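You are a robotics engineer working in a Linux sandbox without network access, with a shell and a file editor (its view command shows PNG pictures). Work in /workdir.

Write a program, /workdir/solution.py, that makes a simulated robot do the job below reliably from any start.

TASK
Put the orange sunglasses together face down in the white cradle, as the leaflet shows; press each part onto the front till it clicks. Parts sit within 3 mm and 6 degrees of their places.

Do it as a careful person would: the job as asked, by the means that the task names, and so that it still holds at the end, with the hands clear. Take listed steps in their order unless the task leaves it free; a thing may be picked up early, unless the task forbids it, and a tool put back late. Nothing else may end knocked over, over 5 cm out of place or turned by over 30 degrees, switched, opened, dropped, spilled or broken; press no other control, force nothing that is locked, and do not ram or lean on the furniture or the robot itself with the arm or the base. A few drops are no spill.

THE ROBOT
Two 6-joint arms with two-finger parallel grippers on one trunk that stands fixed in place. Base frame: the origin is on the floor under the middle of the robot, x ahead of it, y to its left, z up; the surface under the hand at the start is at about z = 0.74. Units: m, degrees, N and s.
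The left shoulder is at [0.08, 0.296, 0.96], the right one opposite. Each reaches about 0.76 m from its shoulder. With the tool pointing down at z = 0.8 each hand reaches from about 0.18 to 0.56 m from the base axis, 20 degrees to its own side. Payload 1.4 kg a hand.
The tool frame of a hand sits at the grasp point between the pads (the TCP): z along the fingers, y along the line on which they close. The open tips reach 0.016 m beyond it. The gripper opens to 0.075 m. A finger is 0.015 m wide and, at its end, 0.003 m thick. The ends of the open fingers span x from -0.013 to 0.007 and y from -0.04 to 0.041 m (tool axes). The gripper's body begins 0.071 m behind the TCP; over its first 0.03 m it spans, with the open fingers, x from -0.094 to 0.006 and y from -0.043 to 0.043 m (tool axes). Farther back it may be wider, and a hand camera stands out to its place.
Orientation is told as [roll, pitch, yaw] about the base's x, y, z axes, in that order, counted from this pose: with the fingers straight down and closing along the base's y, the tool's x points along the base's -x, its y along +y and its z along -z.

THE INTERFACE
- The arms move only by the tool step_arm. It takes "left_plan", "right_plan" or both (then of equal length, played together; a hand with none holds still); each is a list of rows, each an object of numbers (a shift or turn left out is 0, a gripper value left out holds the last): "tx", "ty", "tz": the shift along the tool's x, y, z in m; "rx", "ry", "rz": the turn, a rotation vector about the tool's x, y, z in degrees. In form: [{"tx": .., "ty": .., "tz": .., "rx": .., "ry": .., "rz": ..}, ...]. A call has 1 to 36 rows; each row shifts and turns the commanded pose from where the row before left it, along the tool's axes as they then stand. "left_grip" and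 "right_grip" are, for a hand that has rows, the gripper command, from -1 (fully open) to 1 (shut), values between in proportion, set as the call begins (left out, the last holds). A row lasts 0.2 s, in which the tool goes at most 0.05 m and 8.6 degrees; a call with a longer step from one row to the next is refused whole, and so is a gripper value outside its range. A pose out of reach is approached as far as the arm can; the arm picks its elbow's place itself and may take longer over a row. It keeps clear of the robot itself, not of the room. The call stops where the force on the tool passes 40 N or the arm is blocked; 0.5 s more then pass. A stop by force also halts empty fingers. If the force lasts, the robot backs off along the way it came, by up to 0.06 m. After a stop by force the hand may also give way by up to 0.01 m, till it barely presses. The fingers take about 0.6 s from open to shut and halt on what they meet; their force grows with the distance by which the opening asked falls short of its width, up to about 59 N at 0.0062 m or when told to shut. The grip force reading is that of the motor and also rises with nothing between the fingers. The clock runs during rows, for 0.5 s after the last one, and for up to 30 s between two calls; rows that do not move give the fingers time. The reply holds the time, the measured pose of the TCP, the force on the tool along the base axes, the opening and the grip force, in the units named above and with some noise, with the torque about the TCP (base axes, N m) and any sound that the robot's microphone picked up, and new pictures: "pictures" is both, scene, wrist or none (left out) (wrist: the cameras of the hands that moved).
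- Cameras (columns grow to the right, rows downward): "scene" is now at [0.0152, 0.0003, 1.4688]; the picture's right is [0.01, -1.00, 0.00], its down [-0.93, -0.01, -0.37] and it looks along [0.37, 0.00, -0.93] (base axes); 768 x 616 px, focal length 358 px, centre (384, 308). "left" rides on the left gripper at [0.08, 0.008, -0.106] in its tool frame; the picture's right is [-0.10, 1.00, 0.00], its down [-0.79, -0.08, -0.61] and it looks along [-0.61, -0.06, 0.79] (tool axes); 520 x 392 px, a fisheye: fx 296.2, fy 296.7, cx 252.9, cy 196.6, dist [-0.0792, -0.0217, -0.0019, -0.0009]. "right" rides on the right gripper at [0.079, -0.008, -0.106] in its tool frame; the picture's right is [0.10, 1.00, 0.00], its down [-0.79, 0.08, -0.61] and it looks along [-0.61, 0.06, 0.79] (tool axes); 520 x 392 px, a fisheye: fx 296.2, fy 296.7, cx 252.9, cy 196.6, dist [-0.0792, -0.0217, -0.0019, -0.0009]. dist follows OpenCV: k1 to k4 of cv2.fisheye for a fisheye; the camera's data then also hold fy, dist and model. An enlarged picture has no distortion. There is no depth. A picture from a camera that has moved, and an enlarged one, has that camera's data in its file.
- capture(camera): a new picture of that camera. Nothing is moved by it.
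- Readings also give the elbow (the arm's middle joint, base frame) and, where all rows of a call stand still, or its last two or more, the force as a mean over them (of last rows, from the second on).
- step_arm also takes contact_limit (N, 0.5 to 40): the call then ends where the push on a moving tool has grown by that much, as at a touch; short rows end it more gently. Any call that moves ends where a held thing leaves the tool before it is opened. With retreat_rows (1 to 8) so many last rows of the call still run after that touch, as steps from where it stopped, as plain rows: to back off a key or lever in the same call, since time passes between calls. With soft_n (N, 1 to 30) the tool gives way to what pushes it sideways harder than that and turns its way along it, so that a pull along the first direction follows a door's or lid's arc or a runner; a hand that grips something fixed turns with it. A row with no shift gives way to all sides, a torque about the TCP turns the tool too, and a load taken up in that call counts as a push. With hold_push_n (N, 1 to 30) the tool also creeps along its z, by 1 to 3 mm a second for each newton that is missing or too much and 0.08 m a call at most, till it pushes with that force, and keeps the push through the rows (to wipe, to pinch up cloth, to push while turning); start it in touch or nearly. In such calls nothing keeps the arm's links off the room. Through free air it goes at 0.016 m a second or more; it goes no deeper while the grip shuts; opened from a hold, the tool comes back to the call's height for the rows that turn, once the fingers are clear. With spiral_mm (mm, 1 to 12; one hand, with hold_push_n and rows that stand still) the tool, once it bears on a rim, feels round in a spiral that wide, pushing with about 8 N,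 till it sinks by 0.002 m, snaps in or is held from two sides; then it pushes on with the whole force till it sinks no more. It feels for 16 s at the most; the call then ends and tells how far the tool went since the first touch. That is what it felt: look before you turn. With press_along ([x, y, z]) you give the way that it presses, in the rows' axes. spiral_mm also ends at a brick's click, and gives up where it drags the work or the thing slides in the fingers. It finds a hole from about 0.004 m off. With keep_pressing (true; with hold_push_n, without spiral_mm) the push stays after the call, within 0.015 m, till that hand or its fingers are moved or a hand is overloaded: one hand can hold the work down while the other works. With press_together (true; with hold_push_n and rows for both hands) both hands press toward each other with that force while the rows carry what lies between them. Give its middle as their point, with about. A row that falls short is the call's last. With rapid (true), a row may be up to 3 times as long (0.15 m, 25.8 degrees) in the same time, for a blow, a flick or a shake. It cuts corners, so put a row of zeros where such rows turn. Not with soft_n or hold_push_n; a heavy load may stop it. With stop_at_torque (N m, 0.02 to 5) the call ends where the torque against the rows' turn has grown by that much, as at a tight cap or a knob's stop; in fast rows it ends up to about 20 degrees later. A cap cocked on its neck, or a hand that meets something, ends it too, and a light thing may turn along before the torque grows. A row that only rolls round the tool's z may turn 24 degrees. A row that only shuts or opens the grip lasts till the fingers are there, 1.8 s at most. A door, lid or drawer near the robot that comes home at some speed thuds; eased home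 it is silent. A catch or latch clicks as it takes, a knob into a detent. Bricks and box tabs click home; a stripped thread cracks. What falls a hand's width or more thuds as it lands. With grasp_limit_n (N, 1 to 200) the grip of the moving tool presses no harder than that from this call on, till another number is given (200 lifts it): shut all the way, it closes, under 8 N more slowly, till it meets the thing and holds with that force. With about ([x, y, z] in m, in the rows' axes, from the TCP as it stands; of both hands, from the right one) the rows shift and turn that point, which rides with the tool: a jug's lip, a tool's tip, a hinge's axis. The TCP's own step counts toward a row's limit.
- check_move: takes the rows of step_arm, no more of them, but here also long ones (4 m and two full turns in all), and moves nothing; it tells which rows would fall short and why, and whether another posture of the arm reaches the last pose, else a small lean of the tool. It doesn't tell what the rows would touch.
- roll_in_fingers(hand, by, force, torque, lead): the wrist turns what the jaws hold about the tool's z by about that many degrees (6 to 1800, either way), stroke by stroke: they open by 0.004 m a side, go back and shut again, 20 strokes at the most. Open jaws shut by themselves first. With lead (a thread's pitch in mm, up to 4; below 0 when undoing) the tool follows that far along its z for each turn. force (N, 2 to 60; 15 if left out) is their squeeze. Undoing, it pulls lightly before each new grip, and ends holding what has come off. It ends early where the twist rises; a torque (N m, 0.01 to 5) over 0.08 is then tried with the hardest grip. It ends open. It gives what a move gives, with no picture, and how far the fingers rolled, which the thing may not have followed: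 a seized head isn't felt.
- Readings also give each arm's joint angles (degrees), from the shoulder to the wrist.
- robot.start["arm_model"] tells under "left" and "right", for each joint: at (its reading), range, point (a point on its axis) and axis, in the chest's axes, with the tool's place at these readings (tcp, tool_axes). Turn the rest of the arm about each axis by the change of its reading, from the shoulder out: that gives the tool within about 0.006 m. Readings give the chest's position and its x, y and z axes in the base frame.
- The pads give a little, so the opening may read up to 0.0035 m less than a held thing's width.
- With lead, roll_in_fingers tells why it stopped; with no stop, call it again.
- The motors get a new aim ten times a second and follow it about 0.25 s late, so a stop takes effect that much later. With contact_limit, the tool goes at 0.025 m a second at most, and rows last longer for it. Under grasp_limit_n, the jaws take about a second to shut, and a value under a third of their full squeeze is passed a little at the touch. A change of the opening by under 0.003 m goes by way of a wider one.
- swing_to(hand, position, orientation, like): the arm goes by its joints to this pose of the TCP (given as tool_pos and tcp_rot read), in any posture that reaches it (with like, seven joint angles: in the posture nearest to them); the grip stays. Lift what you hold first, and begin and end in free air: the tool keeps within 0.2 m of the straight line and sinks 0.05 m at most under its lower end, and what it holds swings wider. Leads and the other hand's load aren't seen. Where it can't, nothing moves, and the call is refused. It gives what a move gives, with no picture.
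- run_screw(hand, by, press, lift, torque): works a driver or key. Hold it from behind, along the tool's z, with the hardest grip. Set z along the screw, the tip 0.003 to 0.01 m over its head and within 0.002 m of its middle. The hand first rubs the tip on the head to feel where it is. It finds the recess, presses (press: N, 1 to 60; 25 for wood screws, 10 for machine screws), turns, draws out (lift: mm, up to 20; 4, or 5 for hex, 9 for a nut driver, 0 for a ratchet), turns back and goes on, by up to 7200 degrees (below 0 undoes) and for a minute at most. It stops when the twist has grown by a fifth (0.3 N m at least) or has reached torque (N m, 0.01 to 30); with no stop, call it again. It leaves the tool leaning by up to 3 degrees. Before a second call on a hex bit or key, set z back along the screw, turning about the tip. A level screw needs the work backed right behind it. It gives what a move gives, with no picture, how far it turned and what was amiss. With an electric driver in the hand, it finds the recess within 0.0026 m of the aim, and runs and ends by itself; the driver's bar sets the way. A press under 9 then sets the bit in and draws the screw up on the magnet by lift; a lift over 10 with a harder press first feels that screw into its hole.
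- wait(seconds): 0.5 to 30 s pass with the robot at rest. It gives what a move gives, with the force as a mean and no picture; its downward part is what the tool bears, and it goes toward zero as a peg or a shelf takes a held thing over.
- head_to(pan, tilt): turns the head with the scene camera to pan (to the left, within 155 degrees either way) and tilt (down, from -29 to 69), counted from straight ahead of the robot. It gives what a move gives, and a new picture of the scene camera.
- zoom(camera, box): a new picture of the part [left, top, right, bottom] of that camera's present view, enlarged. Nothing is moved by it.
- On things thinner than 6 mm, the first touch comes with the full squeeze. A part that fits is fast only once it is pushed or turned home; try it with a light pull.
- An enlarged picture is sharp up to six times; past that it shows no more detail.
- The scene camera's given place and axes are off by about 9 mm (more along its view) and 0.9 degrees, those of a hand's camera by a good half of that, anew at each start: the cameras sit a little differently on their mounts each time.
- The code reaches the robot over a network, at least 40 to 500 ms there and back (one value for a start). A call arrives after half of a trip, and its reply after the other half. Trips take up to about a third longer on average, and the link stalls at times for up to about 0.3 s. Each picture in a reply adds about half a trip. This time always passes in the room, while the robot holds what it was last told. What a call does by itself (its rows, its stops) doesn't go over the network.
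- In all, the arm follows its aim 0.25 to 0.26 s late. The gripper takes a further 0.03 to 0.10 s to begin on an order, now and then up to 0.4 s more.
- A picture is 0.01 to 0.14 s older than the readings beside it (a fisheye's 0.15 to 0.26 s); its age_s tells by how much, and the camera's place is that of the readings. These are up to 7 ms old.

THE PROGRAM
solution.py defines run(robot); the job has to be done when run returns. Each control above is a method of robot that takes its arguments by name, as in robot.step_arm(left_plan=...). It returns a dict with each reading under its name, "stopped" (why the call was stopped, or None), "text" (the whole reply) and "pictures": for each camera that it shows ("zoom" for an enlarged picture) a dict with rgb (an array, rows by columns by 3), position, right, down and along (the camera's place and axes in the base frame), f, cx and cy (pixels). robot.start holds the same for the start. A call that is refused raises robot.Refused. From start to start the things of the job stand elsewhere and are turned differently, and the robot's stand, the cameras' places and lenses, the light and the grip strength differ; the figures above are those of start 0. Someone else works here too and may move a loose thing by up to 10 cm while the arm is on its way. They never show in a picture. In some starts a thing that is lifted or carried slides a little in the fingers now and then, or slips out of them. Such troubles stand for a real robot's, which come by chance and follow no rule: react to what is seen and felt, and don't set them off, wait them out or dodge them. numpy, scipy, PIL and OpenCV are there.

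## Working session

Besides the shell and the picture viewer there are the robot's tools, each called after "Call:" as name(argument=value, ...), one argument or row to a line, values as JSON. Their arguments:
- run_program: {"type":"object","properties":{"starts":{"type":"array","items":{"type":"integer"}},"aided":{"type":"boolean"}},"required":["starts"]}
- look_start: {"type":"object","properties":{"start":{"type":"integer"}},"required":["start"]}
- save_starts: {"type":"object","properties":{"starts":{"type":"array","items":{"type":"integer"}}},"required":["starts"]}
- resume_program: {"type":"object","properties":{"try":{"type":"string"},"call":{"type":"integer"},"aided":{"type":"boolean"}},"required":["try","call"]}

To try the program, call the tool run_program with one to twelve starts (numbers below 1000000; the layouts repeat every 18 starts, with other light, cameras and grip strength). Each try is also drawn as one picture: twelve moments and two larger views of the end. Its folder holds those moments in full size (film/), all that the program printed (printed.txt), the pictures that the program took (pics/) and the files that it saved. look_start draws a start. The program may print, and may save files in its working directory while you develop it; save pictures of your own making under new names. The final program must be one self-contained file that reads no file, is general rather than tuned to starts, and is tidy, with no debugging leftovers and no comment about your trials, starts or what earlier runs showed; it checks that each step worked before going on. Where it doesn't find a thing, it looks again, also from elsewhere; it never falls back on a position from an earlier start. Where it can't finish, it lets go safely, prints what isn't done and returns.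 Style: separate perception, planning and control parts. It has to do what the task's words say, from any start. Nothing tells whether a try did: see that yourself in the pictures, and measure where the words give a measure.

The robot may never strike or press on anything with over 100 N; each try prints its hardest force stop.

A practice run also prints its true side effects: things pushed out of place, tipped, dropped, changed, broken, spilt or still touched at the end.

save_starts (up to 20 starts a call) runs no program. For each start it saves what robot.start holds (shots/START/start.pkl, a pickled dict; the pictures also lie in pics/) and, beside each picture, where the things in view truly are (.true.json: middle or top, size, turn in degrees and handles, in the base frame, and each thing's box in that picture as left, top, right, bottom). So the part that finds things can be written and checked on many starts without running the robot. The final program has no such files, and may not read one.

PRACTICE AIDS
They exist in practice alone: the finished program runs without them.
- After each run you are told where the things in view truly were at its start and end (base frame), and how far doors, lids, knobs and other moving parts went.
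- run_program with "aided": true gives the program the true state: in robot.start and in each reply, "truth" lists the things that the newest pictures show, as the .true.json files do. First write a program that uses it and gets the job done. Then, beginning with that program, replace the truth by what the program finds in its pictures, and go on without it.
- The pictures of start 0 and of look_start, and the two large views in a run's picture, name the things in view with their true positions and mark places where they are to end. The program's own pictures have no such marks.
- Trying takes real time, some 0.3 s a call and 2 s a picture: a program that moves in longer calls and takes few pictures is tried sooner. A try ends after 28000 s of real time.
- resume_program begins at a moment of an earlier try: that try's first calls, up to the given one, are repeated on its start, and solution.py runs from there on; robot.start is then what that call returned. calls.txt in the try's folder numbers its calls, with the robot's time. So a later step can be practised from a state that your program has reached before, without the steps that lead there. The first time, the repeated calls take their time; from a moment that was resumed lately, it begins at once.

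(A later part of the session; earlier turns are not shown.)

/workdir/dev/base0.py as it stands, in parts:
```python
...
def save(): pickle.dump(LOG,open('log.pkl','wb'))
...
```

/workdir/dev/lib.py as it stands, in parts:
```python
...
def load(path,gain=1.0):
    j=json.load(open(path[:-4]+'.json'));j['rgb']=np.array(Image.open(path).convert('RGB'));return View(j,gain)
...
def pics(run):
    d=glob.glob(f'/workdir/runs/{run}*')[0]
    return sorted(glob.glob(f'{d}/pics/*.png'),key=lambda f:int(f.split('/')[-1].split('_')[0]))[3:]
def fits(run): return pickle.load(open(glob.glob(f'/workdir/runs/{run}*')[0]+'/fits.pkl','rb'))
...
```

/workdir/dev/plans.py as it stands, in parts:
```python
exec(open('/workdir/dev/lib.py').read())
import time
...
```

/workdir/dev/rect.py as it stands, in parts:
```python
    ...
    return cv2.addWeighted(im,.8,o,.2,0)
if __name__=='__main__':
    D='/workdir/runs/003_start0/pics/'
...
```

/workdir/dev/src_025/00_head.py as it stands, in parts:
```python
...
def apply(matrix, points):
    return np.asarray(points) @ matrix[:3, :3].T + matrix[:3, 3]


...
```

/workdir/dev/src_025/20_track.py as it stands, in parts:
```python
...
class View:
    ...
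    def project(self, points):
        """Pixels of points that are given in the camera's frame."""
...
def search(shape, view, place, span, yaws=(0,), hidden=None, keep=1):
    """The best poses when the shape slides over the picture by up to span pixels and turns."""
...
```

View /workdir/runs/027_start58/film.png

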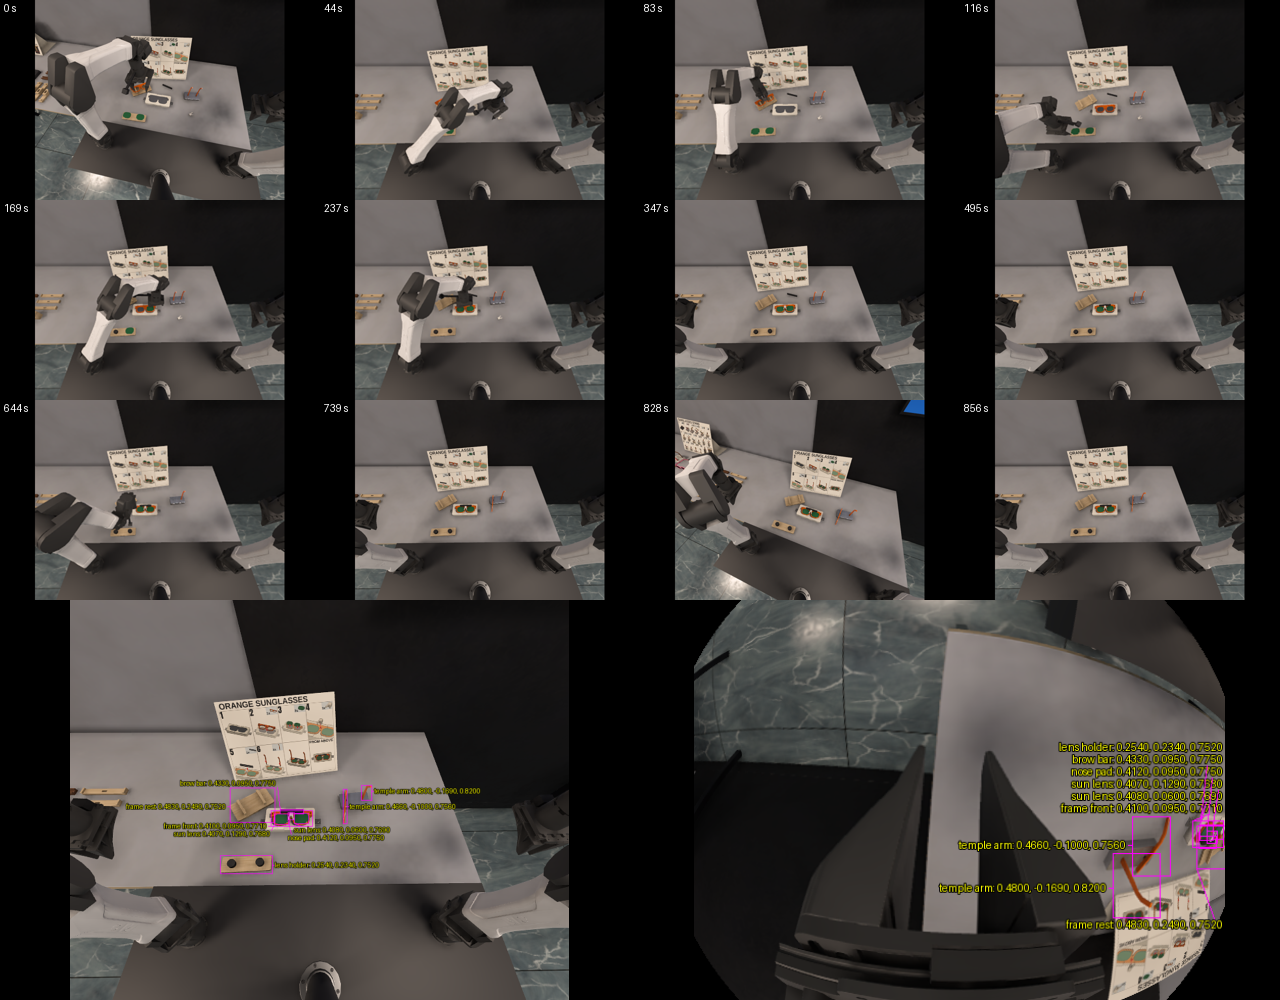

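```bash
cd /workdir && sed -n '/left temple/,$p' runs/027_start58/log.txt | cut -c1-220 | head -130
```

```text
[227 f175 p93] == left temple left lean 45 heading 0 cost 37 False
[229 f176 p94] locate 0.94 277 (503.2,-104.5,760.0 yaw -83.0 tilt 0.8)
[229 f176 p94] seen [ -4.2  -0.1 -90.3  -0.3   0.5   0.3]
[232 f177 p95] locate 0.95 281 (519.7,-104.4,760.0 yaw -82.8 tilt 1.0)
[232 f177 p95] seen [ 11.2   1.7 -95.9  -0.1  -0.2  -0. ]
[234 f178 p96] locate 0.92 236 (512.5,-106.5,760.0 yaw -83.3 tilt 1.0)
[234 f178 p96] seen [-7.6 -2.1  2.8  0.  -0.1 -0.7]
[236 f179 p97] locate 0.96 242 (518.9,-106.3,760.1 yaw -84.1 tilt 0.9)
[236 f179 p97] seen [ 5.1  4.9 -4.8 -0.6  0.1 -0.7]
[238 f180 p98] locate 0.94 233 (516.6,-106.5,760.1 yaw -84.6 tilt 0.9)
[238 f180 p98] seen [-0.9 -0.3  2.1 -0.4 -0.2 -0. ]
[241 f181 p99] load 0.93 10.0 0.0026 [  0.8  -0.  -10.6   0.    0.4  -0. ] [ 0.8 -3.  -9.7 -0.1  0.4 -0. ]
[243 f182 p100] load 0.91 0.3 0.0026 [ 0.6  0.  -0.1 -0.  -0.4 -0. ] [ 1.4 -3.  -9.8 -0.1 -0.1 -0.1]
[244 f186 p101] look [-2.8 -7.2 29.3 -1.3  0.5  0.2] 0.88 [ 1.1  3.6 -0.9  0.5 -0.4  1. ] 0.91 0.93 [1.1 4.8 3.3] 0.4 
[246 f190 p102] look [-0.2  1.7 17.1  0.5 -0.  -0.5] 0.89 [-0.1  1.5 -1.7  0.2 -0.3  0.5] 0.97 0.83 [1.1 4.3 4. ] 2.0 
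[247 f190 p102] land -0.6 [-0.6, -0.7, 2.5]
[248 f190 p102] land -0.9 [-1.3, -0.1, 1.9]
[249 f190 p102] land -0.8 [-0.6, -0.2, 1.3]
[250 f190 p102] land -0.0 [-0.7, -0.5, 2.3]
[251 f190 p102] land 1.1 [-2.2, -0.1, 4.4]
[252 f190 p102] land 3.1 [-2.5, -0.5, 7.1]
[253 f191 p103] load 0.91 2.1 0.0026 [-0.7  0.  -2.2  0.   0.4  0. ] [  0.6  -3.  -12.   -0.1   0.3  -0.1]
[254 f195 p104] look [ 0.4  7.6 -5.4  0.9  0.1 -0.6] 0.95 [ 0.3  0.6 -1.6  0.8 -0.1  0.4] 0.98 0.9 [1.3 4.6 3.9] 7.1 TOUCH
[254 f195 p104] gauged 14.4
[256 f196 p105] load 0.85 1.5 0.0026 [ 0.5  0.  -1.   0.   0.5 -0.1] [ -0.2 -22.2   1.4 -13.8   0.8  -0.1]
[258 f200 p106] look [-2.3 -4.9 12.3 -0.4  0.7  0.4] 0.93 [ 1.3  1.7 -0.4  0.6 -0.3  0.4] 0.93 0.87 [1.3 5.2 2.9] 1.9 
[260 f204 p107] look [ 0.3 -0.2 11.  -0.4 -0.1  0.1] 0.91 [ 2.3  0.2 -0.7  0.7 -0.3  0.7] 0.89 0.87 [1.4 5.3 2.7] 2.9 
[261 f204 p107] down 3.9 [-0.6, 0.3, 5.4] clicks 0 elbow 145.7
[262 f208 p108] look [1.8 6.4 7.7 2.5 0.9 2.5] 0.71 [ 0.2 -4.5  0.3 -0.9 -1.6 -1.3] 0.63 0.93 [2.  3.2 3.8] 5.4 TOUCH
[264 f209 p109] load 0.8 0.9 0.0026 [-0.1  0.  -0.7  0.   0.5 -0. ] [ -0.5 -24.5   2.3 -15.5   1.3  -0.2]
[266 f213 p110] look [-3.6 -4.3 10.8 -0.6 -0.9  1.5] 0.73 [-1.2  2.9 -0.6 -0.8 -0.2 -1. ] 0.91 0.83 [1.5 1.9 1. ] 2.7 
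[268 f217 p111] look [-0.5 -0.1 11.2 -0.8  0.   0. ] 0.94 [-0.1  1.9 -0.4  0.3 -0.2  0.1] 0.91 0.93 [1.2 1.9 0.1] 2.5 
[269 f217 p111] down 4.4 [-2.8, 0.6, 7.7] clicks 0 elbow 146.6
[270 f221 p112] look [ 1.   6.3  8.2  2.4  1.8 -0.5] 0.72 [ 0.   0.1  1.1 -1.7 -1.9  0.8] 0.39 0.99 [2.1 3.9 2.3] 7.7 TOUCH
[272 f222 p113] load 0.8 2.1 0.0026 [ 0.1  0.  -2.1 -0.  -0.  -0. ] [ -0.6 -26.6   1.4 -16.8   1.3  -0.2]
[274 f226 p114] look [-2.5 -2.9 10.  -2.6 -1.4  0.4] 0.79 [-0.7 -1.  -0.7  0.5 -0.2 -1.4] 0.8 0.95 [1.5 2.3 0.2] 2.0 
[276 f230 p115] look [ 1.  -0.3 11.2 -0.5 -0.1 -0.2] 0.9 [ 0.3  1.2 -0.5  0.7 -0.3  0.6] 0.77 0.96 [ 1.2  2.  -0. ] 1.6 
[278 f234 p116] look [-0.7  0.8 11.3 -0.2 -0.1  0.1] 0.9 [ 0.5  0.8 -0.9  0.9 -0.2  0.7] 0.74 0.97 [ 1.1  2.  -0.1] 2.3 
[280 f238 p117] look [ 0.1 -1.1 11.4 -0.  -0.1  0.1] 0.91 [ 0.6  0.8 -0.2  0.9 -0.1  0.7] 0.79 0.95 [ 1.1  2.  -0.3] 0.3 
[282 f242 p118] look [-0.6  0.4 11.6 -0.2  0.4 -0.1] 0.91 [ 0.4  0.4 -0.9  1.  -0.2  0.7] 0.77 0.97 [ 1.1  2.  -0.3] 3.0 
[283 f242 p118] down 2.6 [0.3, -0.3, 2.1] clicks 0 elbow 150.5
[284 f246 p119] look [ 0.3  7.6  5.8  1.3  1.  -1.2] 0.82 [ 1.  -1.7 -0.8 -0.2 -0.9  1.5] 0.75 0.99 [1.6 0.2 2.2] 2.1 TOUCH
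[285 f246 p119] press 3.3 [1.7, -0.1, 2.1] 0
[286 f246 p119] press 4.5 [-0.8, -0.3, 3.4] 0
[287 f246 p119] press 7.8 [-0.5, 0.2, 5.4] 0
[288 f246 p119] press 8.8 [-2.9, 1.6, 6.5] 0
[290 f247 p120] load 0.79 0.6 0.0026 [ 0.5  0.  -0.5 -0.  -0.1 -0. ] [ -0.4 -31.4   4.6 -20.7   1.3  -0.2]
[292 f251 p121] look [-5.1 -1.9 12.6 -1.  -0.2 -0. ] 0.76 [ 0.3 -1.1 -0.5  0.1  0.4 -0.4] 0.96 0.6 [3.5 1.2 1.5] 4.2 
[294 f255 p122] look [ 0.9  1.6 13.1  0.  -0.1 -0.2] 0.75 [ 0.2 -0.4 -0.1  0.2  0.1 -0.2] 0.92 0.58 [3.3 1.4 1.8] 2.2 
[295 f255 p122] land 3.1 [-1.4, 0.1, 5.2]
[296 f256 p123] load 0.75 1.2 0.0026 [ 0.3  0.  -1.2 -0.  -0.5 -0. ] [ -0.2 -31.8   3.5 -20.7   0.8  -0.2]
[297 f260 p124] look [ 0.8  5.4  8.1  0.9 -0.5 -0.8] 0.74 [ 0.6 -1.1 -0.5  0.1  0.1 -0.3] 0.9 0.59 [3.6 1.9 2.4] 5.2 TOUCH
[297 f260 p124] gauged 0.9
[299 f261 p125] load 0.78 0.4 0.0026 [ 0.   0.  -0.3 -0.   0.2 -0.1] [ -0.3 -34.2   5.1 -22.7   1.   -0.3]
[301 f265 p126] look [-2.1 -6.7  7.9 -0.3  1.2  1.4] 0.88 [-0.7 -0.2  1.3 -0.3 -0.6 -1.7] 0.79 0.92 [3.9 1.4 2.3] 2.7 
[303 f269 p127] look [ 1.1 -1.  11.2  0.4  0.1  0.8] 0.85 [-1.1  0.6  0.5 -0.7 -0.6 -1.8] 0.65 0.98 [4.4 1.  2. ] 2.2 
[305 f273 p128] look [ 0.7 -0.1 12.2 -0.1 -0.1  0.4] 0.9 [-1.1  0.5  0.4 -0.7 -0.5 -1.7] 0.71 0.99 [4.2 1.  2.1] 2.1 
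[307 f277 p129] look [ 0.1  0.9 11.8  0.2  0.2 -0.1] 0.88 [-1.8  0.6  0.2 -0.7 -0.4 -1.4] 0.59 0.99 [4.2 0.9 2.2] 2.8 
[309 f281 p130] look [ 0.5  0.1 11.6 -0.  -0.1 -0.1] 0.9 [-1.7  0.6  0.1 -0.7 -0.3 -1.4] 0.66 0.97 [4.2 1.  2.2] 1.6 
[310 f281 p130] down 3.7 [-1.0, -0.2, 5.4] clicks 0 elbow 152.0
[311 f285 p131] look [ 0.3  1.1  7.2  1.   0.1 -0.3] 0.86 [-0.4  0.8 -0.3 -0.9 -0.6 -1.5] 0.75 1.0 [5.  1.8 2.8] 5.4 TOUCH
[313 f286 p132] load 0.78 0.8 0.0026 [ 0.2  0.  -0.8 -0.   0.  -0. ] [ -0.2 -35.2   5.  -23.4   1.   -0.3]
[315 f290 p133] look [-3.8 -0.8 13.4 -1.9 -0.2 -2. ] 0.82 [ 0.3  0.3 -0.6  0.6  0.4  0.6] 0.96 0.72 [5.7 3.3 2.6] 2.1 
[317 f294 p134] look [-1.  -1.3 12.5 -0.2 -0.  -1.1] 0.83 [ 0.  -0.6 -0.3  0.5  0.2  0.7] 0.94 0.69 [6.8 4.1 2.9] 2.1 
[318 f294 p134] land 3.1 [-2.1, -0.3, 4.4]
[319 f295 p135] load 0.77 0.3 0.0026 [ 0.5  0.  -0.1 -0.  -0.3 -0.1] [  0.  -37.4   6.6 -25.3   0.6  -0.3]
[320 f299 p136] look [-1.2  1.6  9.   0.2 -0.7 -1.4] 0.82 [ 0.6 -0.2 -0.8  0.4  0.4  0.9] 0.93 0.68 [7.7 4.6 3.3] 4.4 TOUCH
[320 f299 p136] gauged 0.0
[322 f300 p137] load 0.74 0.4 0.0026 [-0.2  0.  -0.1  0.   0.5 -0.1] [ -0.3 -38.    7.  -25.8   1.1  -0.4]
[324 f304 p138] look [ 1.1 -4.9 10.2  0.5  1.7  4.4] 0.73 [-3.3 -2.3  0.4 -0.8 -0.8 -2.9] 0.67 0.97 [6.4 1.6 3.5] 2.7 
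[326 f308 p139] look [ 0.4 -0.3 11.6  0.1 -0.  -0.4] 0.88 [-1.4  2.5  0.1 -0.7 -0.7 -3. ] 0.6 0.97 [ 4.9 -0.2  2.5] 2.7 
[327 f308 p139] down 5.4 [-1.7, 0.9, 3.5] clicks 0 elbow 153.4
[328 f312 p140] look [ 0.8  4.3  8.7  1.4 -0.3 -0.6] 0.9 [ 0.7  2.5 -0.3 -0.7 -0.5 -1.5] 0.61 0.99 [ 5.1 -0.4  2.4] 3.5 TOUCH
[330 f313 p141] load 0.78 1.0 0.0026 [ 0.   0.  -1.1  0.   0.  -0.1] [ -0.3 -38.7   6.2 -26.    1.1  -0.5]
[332 f317 p142] look [-1.1 -2.9  9.1 -0.8  0.5  0.1] 0.92 [-0.5  2.7 -0.1 -0.5 -0.4 -0.9] 0.64 0.99 [ 5.3 -0.6  2. ] 1.6 
[334 f321 p143] look [-0.7 -0.7 11.1  0.1  0.2  0.2] 0.89 [ 0.4  1.6 -0.1 -0.7 -0.3 -1.4] 0.51 0.99 [ 5.2 -1.   2.1] 2.7 
[336 f325 p144] look [ 1.  -0.1 11.7  0.2 -0.1  0.2] 0.88 [-1.1  2.3 -0.2 -0.7 -0.3 -1. ] 0.44 0.98 [ 5.1 -1.3  2. ] 2.4 
[338 f329 p145] look [ 0.2 -1.3 12.3  0.  -0.   0. ] 0.88 [-0.4  2.1 -0.3 -0.6 -0.3 -1. ] 0.47 0.99 [ 5.  -1.5  1.8] 2.1 
[340 f333 p146] look [-0.2 -0.   9.4 -0.6  0.3  0.2] 0.9 [-0.   1.7 -0.1 -0.4 -0.3 -0.5] 0.56 0.99 [ 5.  -1.7  1.6] 2.0 
[341 f333 p146] down 2.7 [-1.2, -0.5, 3.0] clicks 0 elbow 154.3
[342 f337 p147] look [ 1.2  4.1  5.6 -0.5  0.4 -1. ] 0.9 [-0.1  0.3 -0.6  0.  -0.4  0.4] 0.72 0.95 [ 5.2 -2.   2.2] 3.0 TOUCH
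[343 f337 p147] press 3.1 [-0.3, -0.4, 2.3] 0
[344 f337 p147] press 5.2 [-1.7, -0.4, 4.0] 0
[345 f337 p147] press 7.1 [0.6, -0.2, 2.5] 0
[346 f337 p147] press 9.4 [-4.5, 0.4, 7.3] 0
[348 f340 p148] load 0.7 0.5 0.0026 [ 0.6  0.  -0.4 -0.  -0.4 -0. ] [ -0.  -42.4   8.8 -29.2   0.7  -0.4]
[350 f342 p149] TROUBLE the cradle is not to be seen
[355 f342 p149] land 17.1 [-3.3, 1.7, 10.8]
[362 f344 p152] found ['(506.2,-162.7,760.0 yaw -83.6 tilt 0.0)']
[362 f344 p152] == left temple right lean 50 heading 0 cost 37 False
[364 f345 p153] locate 0.97 285 (499.7,-163.4,760.0 yaw -83.1 tilt 0.1)
[364 f345 p153] seen [ -4.5   2.  -81.2  -0.2   0.2  -0.7]
[367 f346 p154] locate 0.91 269 (497.3,-163.7,760.0 yaw -82.5 tilt 0.1)
[367 f346 p154] seen [ -1.5   0.2 -83.5   0.3  -0.3   0.4]
[369 f347 p155] locate 1.0 249 (499.7,-163.9,760.0 yaw -82.1 tilt 0.1)
[369 f347 p155] seen [ 4.7  1.2 -3.   0.4  0.5  0.1]
[371 f348 p156] locate 1.0 248 (500.3,-164.1,760.0 yaw -81.6 tilt 0.0)
[371 f348 p156] seen [ 0.3  0.4 -0.4  0.2  0.1  0.5]
[374 f349 p157] load 0.87 0.6 0.0043 [ 0.1  0.  -0.4 -0.   0.4  0.1] [ 0.1 -0.1 -0.6 -0.   0.4  0.1]
[376 f350 p158] load 0.95 0.2 0.0043 [ 0.   0.   0.  -0.  -0.2  0.1] [ 0.1 -0.1 -0.6 -0.   0.2  0.2]
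[377 f352 p159] TROUBLE the cradle is not to be seen
[382 f352 p159] land 7.0 [1.1, 0.7, 2.3]
[389 f354 p162] found ['(434.9,-81.6,760.0 yaw -97.7 tilt 0.0)', '(492.4,-156.9,760.0 yaw -83.1 tilt 0.0)']
[389 f354 p162] == left temple left lean 25 heading 0 cost 19 False
[391 f355 p163] locate 0.19 57 (453.4,-93.4,760.2 yaw -97.4 tilt 2.4)
[391 f355 p163] TROUBLE the temple is not where it was
[398 f357 p166] found ['(401.2,-77.3,760.0 yaw 85.6 tilt 0.0)', '(494.0,-157.7,760.0 yaw -84.7 tilt 0.0)']
[398 f357 p166] TROUBLE the temple is out of reach
[402 f360 p170] found ['(494.4,-165.4,760.0 yaw -84.6 tilt 0.0)', '(450.3,-94.7,760.0 yaw -96.7 tilt 0.0)']
[402 f360 p170] == left temple left lean 30 heading 0 cost 33 False
[404 f361 p171] locate 0.45 132 (452.3,-94.6,760.1 yaw -96.7 tilt 1.7)
[404 f361 p171] TROUBLE the temple is not where it was
Stopped, as the temple is not where it was. Not fitted: left temple, right temple.
END frame front [0.41, 0.095, 0.771] -89.0 1
END sun lens [0.408, 0.06, 0.769] 90.0 1
END sun lens [0.407, 0.129, 0.768] -90.0 1
END nose pad [0.412, 0.095, 0.775] -91.0 1
END brow bar [0.433, 0.095, 0.775] -90.0 1
END temple arm [0.466, -0.1, 0.756] -97.0 91
END temple arm [0.48, -0.169, 0.82] -84.0 6
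```

```bash
cd /workdir && sed -n '/right lens/,$p' runs/027_start45/log.txt | cut -c1-220 | head -70; grep -n "heard" runs/027_start45/trace.txt | cut -c1-260
```

```text
[57 f30 p29] == right lens left lean 0 heading -90 cost 0 False
[59 f31 p30] locate 0.89 143 (218.9,320.3,763.3 yaw -95.0 tilt 0.2)
[59 f31 p30] seen [ -3.   -5.4 -46.7   1.   -0.2  -0.3]
[62 f32 p31] locate 0.9 144 (218.4,320.6,763.2 yaw -94.7 tilt 0.2)
[62 f32 p31] seen [ -0.4   0.9 -14.6  -0.    0.2   0.4]
[64 f33 p32] locate 0.86 138 (218.7,320.6,763.3 yaw -94.7 tilt 0.1)
[64 f33 p32] seen [ 0.6 -0.1 -1.  -0.  -0.1 -0.1]
[66 f34 p33] locate 0.86 138 (218.6,320.9,763.3 yaw -94.7 tilt 0.1)
[66 f34 p33] seen [-0.5 -1.1  0.4 -0.1  0.   0. ]
[69 f35 p34] load 0.91 0.2 0.0398 [-0.5  0.   0.6 -0.4 -0.2 -0.1] [-0.2 -0.1  1.  -0.4 -0.1  0.1]
[71 f36 p35] load 0.87 0.2 0.0398 [ 0.5 -0.  -0.2 -0.3  0.4 -0. ] [ 0.3 -0.1  0.8 -0.7  0.3  0.1]
[72 f40 p36] look [ 3.5 -1.2 28.2 -0.8 -0.6 -0.6] 0.93 [ 0.   0.7  1.4  0.5 -0.1 -0.2] 0.94 0.92 [2.6 3.8 3.7] 1.5 
[74 f44 p37] look [-1.2 -1.9 15.9  1.2  0.6  0.5] 0.88 [-1.3  1.4  0.6 -0.2 -0.   0.1] 0.87 0.88 [2.6 4.  3.9] 1.7 
[76 f48 p38] look [-0.5  0.2 13.8 -0.2  0.3  0.1] 0.83 [-0.5  0.5  0.1 -0.  -0.1  0. ] 0.82 0.86 [2.6 3.8 3.8] 1.9 
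[78 f52 p39] look [-1.3  0.6  5.9  0.3  0.1  0.2] 0.86 [-0.6  0.4  0.1 -0.3 -0.1 -0. ] 0.84 0.88 [2.7 3.8 3.7] 1.8 
[80 f56 p40] look [-0.6  0.1  4.1 -1.   0.   0.4] 0.84 [-0.1 -0.  -0.2  0.9 -0.1 -0.1] 0.82 0.92 [2.6 3.5 3.3] 3.3 
[81 f56 p40] down 4.4 [-2.6, 1.3, 10.2] clicks 0 elbow 79.4
[89 f60 p41] finger 2.8 [-0.1, -1.3, 6.2] 1
[93 f61 p43] found ['(212.6,227.3,764.0 yaw 85.4 tilt 0.0)']
[93 f61 p43] == left lens left lean 0 heading -90 cost 0 False
[96 f62 p44] locate 1.0 160 (209.3,227.5,762.1 yaw 85.2 tilt 0.2)
[96 f62 p44] seen [  0.8   2.5 -47.9  -0.8  -0.1   0.7]
[98 f63 p45] locate 0.9 144 (209.0,227.1,762.2 yaw 85.2 tilt 0.1)
[98 f63 p45] seen [ -0.6  -0.3 -14.8   0.3  -0.2  -0.6]
[100 f64 p46] locate 0.89 142 (209.3,227.6,762.2 yaw 85.3 tilt 0.3)
[100 f64 p46] seen [-0.3 -1.1 -0.2  0.1 -0.1 -0.1]
[103 f65 p47] load 0.81 0.8 0.0398 [ 0.  -0.7  0.3 -0.3 -0.1 -0.4] [-0.4 -0.   0.6 -0.3 -0.  -0.3]
[106 f66 p48] load 0.81 0.2 0.0398 [ 0.2 -0.1 -0.   0.2  0.5  0.1] [-0.2 -0.1  0.5 -0.1  0.4 -0.2]
[107 f70 p49] look [ 2.8  2.4 31.3 -0.  -0.7  0.4] 0.91 [ 0.5 -2.1 -0.7  0.2 -0.1 -0. ] 0.99 0.77 [1.8 3.3 3.3] 0.2 
[109 f74 p50] look [-0.1 -4.1 16.   0.5  0.4 -0.4] 0.93 [-0.8  1.  -0.4 -0.3 -0.1  0.1] 0.98 0.84 [1.8 3.4 3.2] 1.9 
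[111 f78 p51] look [-0.2  1.6 13.7  0.1  0.3 -0.2] 0.84 [ 0.1  0.4 -0.2 -0.1 -0.3  0. ] 0.99 0.68 [1.8 3.2 3.4] 1.4 
[113 f82 p52] look [-0.7  1.1  5.3 -0.1  0.   0.1] 0.83 [ 0.4  0.1 -0.2 -0.1 -0.1  0.1] 0.98 0.77 [2.8 3.2 3.3] 1.3 
[115 f86 p53] look [-0.3 -0.7  4.  -0.  -0.2 -0.1] 0.91 [-0.4  0.3 -0.1 -0.  -0.1  0.1] 0.98 0.79 [3.1 3.2 3.3] 0.8 
[116 f86 p53] down 3.0 [-2.5, -0.3, 11.0] clicks 0 elbow 98.3
[121 f88 p54] TROUBLE the cradle is not to be seen
[127 f89 p56] found ['(352.8,79.6,764.0 yaw 93.6 tilt 0.0)']
[127 f89 p56] == left lens left lean 0 heading -90 cost 0 False
[129 f90 p57] locate 0.72 115 (351.6,75.9,762.6 yaw -86.9 tilt 0.2)
[129 f90 p57] seen [  4.2  -3.1 -45.1   0.5   0.   -0.1]
[131 f91 p58] locate 0.54 87 (351.6,77.4,764.0 yaw -86.6 tilt 0.0)
[131 f91 p58] TROUBLE the lens is not where it was
[137 f92 p60] found ['(354.7,78.6,764.0 yaw 94.1 tilt 0.0)']
[137 f92 p60] == left lens right lean 10 heading 90 cost 7 False
[139 f93 p61] locate 0.67 107 (352.7,81.2,767.0 yaw -88.0 tilt 0.1)
[139 f93 p61] seen [  4.2   3.1 -43.4  -0.2   0.3  -2.2]
[141 f94 p62] locate 0.58 93 (352.1,82.1,766.7 yaw -88.5 tilt 0.1)
[141 f94 p62] seen [ -3.3  -1.4 -16.1   0.1   0.3  -0.8]
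[143 f95 p63] locate 0.68 108 (352.1,82.0,767.7 yaw -86.2 tilt 1.4)
[143 f95 p63] seen [ 0.4  0.5 -1.   0.4 -1.6  2.3]
[144 f95 p63] TROUBLE the fingers missed the lens
[150 f96 p65] found ['(350.1,78.8,764.0 yaw 87.0 tilt 0.0)']
[150 f96 p65] == left lens left lean 0 heading -90 cost 10 False
[152 f97 p66] locate 0.81 130 (348.0,76.9,759.7 yaw -94.7 tilt 0.1)
[152 f97 p66] seen [  1.2  -0.7 -53.7  -0.1   0.2  -2. ]
[154 f98 p67] locate 0.76 121 (348.0,77.5,760.5 yaw -94.4 tilt 0.3)
[154 f98 p67] seen [ -1.8   0.6 -15.3  -0.6  -0.3   0.6]
[156 f99 p68] locate 0.77 123 (347.6,79.5,761.9 yaw -93.5 tilt 0.3)
[156 f99 p68] seen [-0.3  0.  -2.5  0.5  0.2  0.6]
[158 f100 p69] locate 0.82 131 (347.8,79.5,762.4 yaw -93.7 tilt 0.3)
[158 f100 p69] seen [ 0.1 -0.1 -1.9 -0.2 -0.2 -0.1]
[160 f101 p70] locate 0.78 124 (347.7,79.4,762.3 yaw -93.6 tilt 0.3)
[160 f101 p70] seen [-0.6 -0.2 -2.1 -0.   0.4  0.1]
[162 f101 p70] TROUBLE the lens slipped out of the fingers
[168 f102 p72] found ['(348.3,81.0,764.0 yaw 87.0 tilt 0.0)']
[168 f102 p72] == left lens right lean 10 heading 90 cost 17 False
[170 f103 p73] locate 0.81 130 (349.9,81.7,764.1 yaw -93.6 tilt 0.4)
[170 f103 p73] seen [  2.1   3.9 -46.8  -0.1  -0.3  -1. ]
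[172 f104 p74] locate 0.67 107 (349.8,81.8,763.4 yaw -93.6 tilt 1.1)
[172 f104 p74] seen [ -2.8  -1.4 -16.7   0.5  -0.6   0.7]
[174 f105 p75] locate 0.62 99 (348.8,82.1,763.1 yaw -93.8 tilt 1.2)
47:89 step_arm left {'left_plan': 6} t 176.2 [0.3613, 0.0139, 0.7872] [-0.1, -1.3, 6.2] 0.0 13.4 None ['heard: snap']
80:144 step_arm right {'right_plan': 8, 'grasp_limit_n': 40, 'right_grip': 1.0} t 303.3 [0.3597, 0.0992, 0.79] [1.3, 1.5, 5.4] 0.0 1.4 None ['heard: snap']
```

```bash
cd /workdir && cat dev/fits.py; python3 dev/fits.py 027_start58 420 176 177 178 180 181 191 && grep -n "^22[6-9]\|^23[0-9]\|^24[0-3]" runs/027_start58/trace.txt | cut -c1-200
```

```text
import sys,glob
from PIL import Image
d=glob.glob(f'/workdir/runs/{sys.argv[1]}*')[0];h=int(sys.argv[2]);W=1560
ims=[Image.open(f'{d}/fit_{int(a):03d}.jpg' if a.isdigit() else sorted(glob.glob(f'{d}/pics/*.png'),key=lambda f:int(f.split('/')[-1].split('_')[0]))[3:][int(a[1:])]).convert('RGB') for a in sys.argv[3:]]
ims=[i.resize((i.width*h//i.height,h),Image.LANCZOS) for i in ims]
x=y=0;pos=[]
for i in ims:
    if x+i.width>W:x=0;y+=h
    pos.append((x,y));x+=i.width
o=Image.new('RGB',(max(p[0]+i.width for p,i in zip(pos,ims)),y+h))
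for p,i in zip(pos,ims):o.paste(i,p)
o.save('/workdir/pics/t1.png')
134:228 step_arm left {'left_plan': 35, 'left_grip': 0.18} t 504.4 [0.4338, -0.1066, 0.9033] [-0.4, -0.9, 2.1] 0.0313 0.1 None []
135:230 step_arm left {'left_plan': 11} t 507.8 [0.4351, -0.1059, 0.8946] [2.9, -5.9, 0.7] 0.0313 0.1 None []
136:231 step_arm left {'left_plan': 12} t 510.9 [0.4352, -0.1065, 0.8962] [3.3, -6.3, 0.4] 0.0313 0.1 None []
137:233 step_arm left {'left_plan': 18} t 515.6 [0.5101, -0.1042, 0.839] [-5.4, 6.4, -0.2] 0.0313 0.0 None []
138:235 step_arm left {'left_plan': 25} t 521.8 [0.5017, -0.0986, 0.8354] [-4.8, 7.0, -0.2] 0.0313 0.0 None []
139:237 step_arm left {'left_plan': 24} t 527.7 [0.5088, -0.1031, 0.8347] [-6.2, 6.6, 0.2] 0.0313 0.1 None []
140:239 step_arm left {'left_plan': 8, 'grasp_limit_n': 40, 'left_grip': 1.0} t 531.4 [0.5095, -0.1035, 0.8346] [-3.5, 5.0, 0.4] 0.0026 34.8 None []
141:240 step_arm left {'left_plan': 6} t 533.4 [0.5121, -0.1064, 0.8604] [2.6, -3.6, -1.7] 0.0026 34.6 None []
142:242 step_arm left {'left_plan': 34} t 541.3 [0.4172, 0.1746, 0.8872] [2.7, -2.9, 0.4] 0.0026 34.2 None []
```

View /workdir/pics/t1.png

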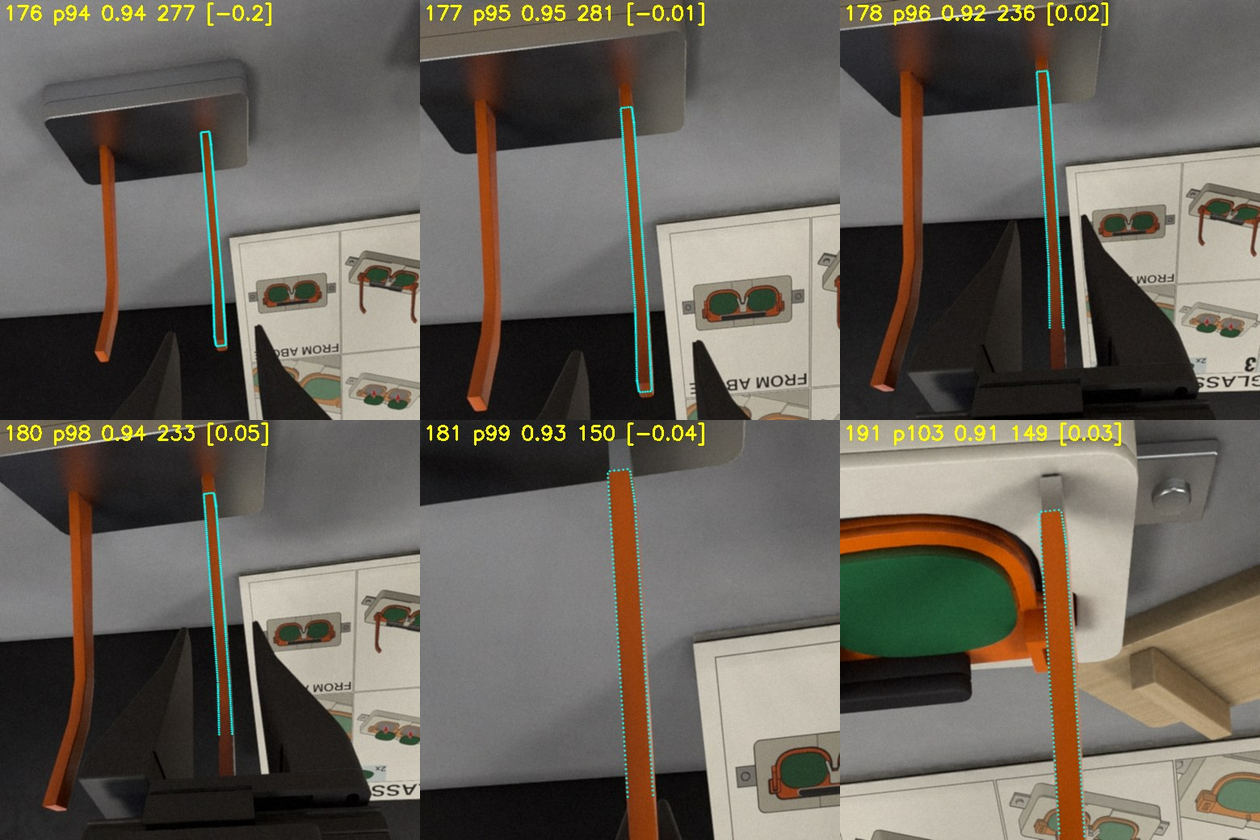

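```bash
cd /workdir && cat dev/lib.py; cat dev/brief.py | head -50; for r in runs/02[4-7]*; do echo $r; python3 dev/brief.py $(basename $r) | grep "temple" | grep -v END | cut -c1-200; done
```

```text
import sys,pickle,json,glob,os
for f in sorted(glob.glob('/workdir/src/[0-8]*.py')): exec(compile(open(f).read(),f,'exec'))
from PIL import Image
sys.path.insert(0,'/workdir/dev');from sheet import sheet
def flat(c,yaw): return shift(*c)@turn('z',yaw)
def load(path,gain=1.0):
    j=json.load(open(path[:-4]+'.json'));j['rgb']=np.array(Image.open(path).convert('RGB'));return View(j,gain)
def overlay(view,shape,place,hidden=None,im=None,col=(0,255,255),up=1):
    if im is None: im=cv2.resize(np.clip(view.rgb,0,255).astype(np.uint8),None,fx=up,fy=up,interpolation=cv2.INTER_CUBIC)
    ch=shape.contour(view,place,hidden);px,_=view.project_edges(*shape.contour_points(place,ch))
    for u in (px+.5)*up-.5: cv2.circle(im,tuple(np.round(u*8).astype(int)),5,col,-1,cv2.LINE_AA,3)
    return im
def truth(s): return json.load(open(glob.glob(f'/workdir/shots/{s}/pics/*scene.true.json')[0]))['things']
def start(s): return pickle.load(open(f'/workdir/shots/{s}/start.pkl','rb'))
def tw(M): return np.round(to_twist(M)*[1e3,1e3,1e3,57.3,57.3,57.3],1)
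def pics(run):
    d=glob.glob(f'/workdir/runs/{run}*')[0]
    return sorted(glob.glob(f'{d}/pics/*.png'),key=lambda f:int(f.split('/')[-1].split('_')[0]))[3:]
def fits(run): return pickle.load(open(glob.glob(f'/workdir/runs/{run}*')[0]+'/fits.pkl','rb'))
def mask_of(f,i,v): return None if f['hidden'][i] is None else np.unpackbits(f['hidden'][i])[:v.size[0]*v.size[1]].reshape(v.size[::-1])
def note(*a):
    if a[0] is None: a[1].swells=a[2]
import sys,re,glob
for run in sys.argv[1:]:
  for d in sorted(glob.glob(f'/workdir/runs/{run}*')):
    print('\n#####',d.split('/')[-1],end='');n=0
    for l in open(d+'/log.txt').read().splitlines():
        m=re.match(r'\[(\d+) f(\d+) p(\d+)\] (\S+) ?(.*)',l)
        if not m: print('\n  ',l[:150],end='');continue
        c,f,p,t,r=m.groups();br=re.findall(r'\[([^\]]*)\]',r)
        if t=='look': n+=1;last=br[0].split();continue
        if n: print(f'{n}x({",".join(last[:3])})',end=' ');n=0
        if t=='==': print(f'\n [{c} f{f}]',re.sub(r'lean |heading |cost |False| tilt.*','',r),end=': ')
        elif t=='load': print(f'L({",".join(br[-1].split()[:3])})' if float(r.split()[1])>=1 or first else '',end=' ');first=False
        elif t=='seen': first=True;print('s',end='')
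        elif t=='gauged': print('G'+r,end=' ')
        elif t=='sounded': print('S'+r,end=' ')
        elif t=='down': print('D'+r.split()[0]+'!'*int(re.search(r'clicks (\d)',r).group(1)),end=' ')
        elif t in('press','finger'): print(t[0].upper()+str(round(float(br[0].split(',')[2])))+'!'*int(r.split()[-1]),end=' ')
        elif t=='front': print('front',br[0].split()[:2],end=' ')
        elif t=='TROUBLE': print(f'** [{c} f{f}]',r[:60],end=' ')
        elif t in('temples','note','check','POP','slide'): print(t,r[:120],end=' ')
print()
runs/024_start20
   Stopped, as the lens is not where it was. Not fitted: right lens, left lens, nose pad, brow bar, left temple, right temple.
runs/024_start21
 [236 f187] left temple right 55 0 47 : sssL(0.3,-2.3,-0.7)  3x(2.6,-1.4,16.7) 1x(1.5,-0.5,8.5) G0.5 2x(0.,0.1,12.2) D5.5 1x(-0.9,0.7,9.7) 1x(-3.4,7.2,9.3)  3x(0.2,0.1,10.9) D6.1 1x(-0.8,2.,9.9) 1x(-4
 [326 f321] right temple right 30 0 21 : sssL(0.1,-4.4,0.7)  3x(3.7,-0.4,15.) 1x(3.5,0.2,8.6) G0.4 2x(0.3,0.4,12.3) D4.6 1x(0.5,0.4,8.6) 
runs/024_start22
   Stopped, as no lens is to be seen. Not fitted: left lens, nose pad, brow bar, left temple, right temple.
runs/024_start23
   Stopped, as no lens is to be seen. Not fitted: left lens, nose pad, brow bar, left temple, right temple.
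runs/025_start24
 [565 f434] left temple left 25 0 19 : sssL(0.2,0.7,-1.8)  2x(3.8,1.1,17.8) 1x(3.5,3.4,4.7) G4.3 2x(0.4,-0.4,10.6) D0.4 1x(0.2,-1.8,2.9) P8! 
 [597 f464] right temple right 25 0 20 : ssssL(-0.2,-2.5,-1.4)  3x(3.3,-0.3,15.3) 1x(4.2,-0.6,10.4) G-1.4 6x(-0.5,-0.7,11.3) D0.8 1x(-0.8,-1.2,3.8) P8! 
runs/025_start25
 [504 f404] left temple right 55 0 39 : ssssL(0.1,0.4,-0.7)  4x(5.5,-1.5,14.5) 1x(3.8,1.,9.3) G-0.3 5x(0.7,-0.2,12.6) D5.2 1x(-1.1,4.7,8.7)  4x(0.2,0.,12.8) D-1.2 1x(1.,0.8,1.1) P6! 
 [558 f476] right temple right 30 0 21 : ssssL(0.1,-0.5,0.4)  3x(4.3,-1.1,12.7) 1x(3.9,0.4,9.7) G-0.7 3x(0.5,-0.1,10.6) D4.8 1x(0.2,0.5,8.7)  4x(0.6,0.5,10.9) D4.8 1x(0.1,2.1,9.)  2x(-0.2,1.3,11.5) D-
runs/025_start26
 [218 f174] left temple right 30 0 21 : sssL(-0.2,1.1,1.2)  5x(4.1,-1.4,16.4) 1x(4.3,0.6,11.) G-2.0 2x(0.1,-0.4,9.7) D1.0 1x(-0.5,0.5,3.6) P6! 
 [253 f216] right temple right 10 0 7 : ssssL(-0.1,1.5,1.2)  3x(4.,0.8,15.3) 1x(5.6,-0.4,11.2) G-2.2 2x(0.3,-0.2,10.2) D0.5 1x(-0.7,-0.8,3.) P6! 
runs/025_start38
 [202 f173] left temple right 35 0 24 : sssL(0.3,-0.6,1.4)  3x(5.3,1.1,10.6) 1x(4.8,2.2,10.3) G-1.3 2x(-0.,0.1,12.7) D-0.3 1x(0.5,-0.5,1.6) P8! 
 [233 f207] right temple right 15 0 10 : ssssL(0.3,0.,-0.2)  4x(4.3,0.7,16.5) 1x(4.9,0.5,10.) G-1.0 3x(0.6,0.1,12.1) D-0.3 1x(-0.4,-1.2,2.3) P10! 
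runs/025_start40
 [226 f178] left temple left 45 0 35 : sssssL(0.1,-0.2,1.4) L(0.2,-0.2,-2.3) 2x(5.2,0.8,17.8) 1x(6.5,4.4,4.4) G4.6 2x(0.1,0.4,11.9) D4.9 1x(0.9,7.7,8.9) L(0.1,-6.8,-1.2) 2x(3.7,-0.7,13.3) 1x(4.5,1.,5.
 [377 f405] right temple right 20 0 14 : sssL(-0.,-0.9,0.8)  5x(5.8,0.2,15.4) 1x(7.5,-0.3,0.8) G8.2 3x(6.6,-4.1,13.4) ** [411 f448] the cradle is not to be seen ** [432 f453] no temple is to be seen *
   Stopped, as the temple is out of reach. Not fitted: right temple.
runs/025_start41
   Stopped, as the nose pad is not where it was. Not fitted: nose pad, brow bar, left temple, right temple.
runs/026_start27
 [284 f187] left temple right 30 0 23 : ssssL(-0.2,0.3,2.3)  2x(2.6,1.3,12.8)  1x(2.3,1.7,10.1) G-1.1  4x(0.1,0.5,11.1) D4.1 1x(0.1,2.5,8.4)  4x(-0.3,-0.3,13.2) D1.0 1x(-0.3,-0.9,3.9) P3 P9! 
 [335 f249] right temple right 10 0 7 : sssL(-0.1,0.1,1.8)  2x(1.4,-0.3,15.4)  1x(1.9,-1.,12.7) G-3.7  2x(0.,0.2,11.4) D6.5 1x(-0.3,0.2,10.8) G-1.8  4x(0.4,-0.3,10.6) D0.7 1x(0.1,-1.4,3.5) P5 P14! 
runs/026_start28
 [199 f163] left temple right 40 0 30 : sssL(-0.6,-0.2,0.4)  3x(-0.2,1.2,15.8)  1x(-0.6,2.8,10.6) G-1.6  6x(-0.2,-0.,12.9) D-0.5 1x(0.2,0.7,1.8) P3 P9! 
 [243 f215] right temple right 25 0 18 : ssssL(0.1,-3.,-1.3)  3x(0.1,0.7,15.8)  1x(-0.1,0.7,11.2) G-2.2  2x(-0.1,0.1,11.9) D-0.1 1x(-0.8,0.1,2.8) P4! 
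runs/026_start58
   Stopped, as the right camera doesn't make out its fingers. Not fitted: front, right lens, left lens, nose pad, brow bar, left temple, right temple.
runs/027_start45
   Stopped, as the lens slipped out of the fingers. Not fitted: left lens, nose pad, brow bar, left temple, right temple.
runs/027_start58
 [227 f175] left temple left 45 0 37 : sssssL(0.8,-3.,-9.7)  2x(-0.2,1.7,17.1) L(0.6,-3.,-12.) 1x(0.4,7.6,-5.4) G14.4 L(-0.2,-22.2,1.4) 2x(0.3,-0.2,11.) D3.9 1x(1.8,6.4,7.7)  2x(-0.5,-0.1,11.2) D4.4 1
 [362 f344] left temple right 50 0 37 : ssssL(0.1,-0.1,-0.6)  ** [377 f352] the cradle is not to be seen 
 [389 f354] left temple left 25 0 19 : ** [391 f355] the temple is not where it was ** [398 f357] the temple is out of reach 
 [402 f360] left temple left 30 0 33 : ** [404 f361] the temple is not where it was 
   Stopped, as the temple is not where it was. Not fitted: left temple, right temple.
```

```bash
cd /workdir && cat > dev/t20.py <<'EOF'
exec(open('/workdir/dev/lib.py').read())
import re
def temple_fits():
    for d in sorted(glob.glob('/workdir/runs/02[3-9]*')):
        run=os.path.basename(d)
        if not os.path.exists(d+'/fits.pkl'): continue
        F=fits(run);P=pics(run);on=False
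        for l in open(d+'/log.txt'):
            m=re.match(r'\[(\d+) f(\d+) p(\d+)\] (\S+) ?(.*)',l)
            if not m: continue
            if m[4]=='==': on='temple' in m[5];k=0;lean=re.search(r'lean (-?\d+)',m[5])[1]
            if on and m[4]=='locate':
                f=F[int(m[2])];yield run,int(m[2]),k,lean,f,load(P[int(f['tags'][0][1:])],f['gain'][0]);k+=1
if __name__=='__main__':
    rows=[]
    for run,i,k,lean,f,v in temple_fits():
        if k not in(1,2):continue
        pl=f['place']
        ims=[]
        for c in ([0,-0.0057,0],[0,-0.0241,0.1257]):
            p=v.project(apply(pl,c));s=v.focal*0.001/np.linalg.norm(apply(pl,c))
            M=np.array([[s/3,0,p[0]-24*s/3],[0,s/3,p[1]-48*s/3]])
            im=cv2.warpAffine(np.clip(v.rgb,0,255).astype(np.uint8),M,(48,96),flags=cv2.INTER_LINEAR|cv2.WARP_INVERSE_MAP)
            im[48,:8]=(0,255,255);im[48,-8:]=(0,255,255);ims.append(im)
        im=np.vstack(ims+[np.zeros((14,48,3),np.uint8)]);cv2.putText(im,f'{run[-2:]}.{lean}.{k}',(0,203),0,.33,(255,255,0),1);rows.append(im)
    n=28;rows+=[np.zeros_like(rows[0])]*(-len(rows)%n)
    Image.fromarray(np.vstack([np.hstack(rows[i:i+n]) for i in range(0,len(rows),n)])).save('pics/t1.png')
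EOF
python3 dev/t20.py
```

```text
(no output)
```

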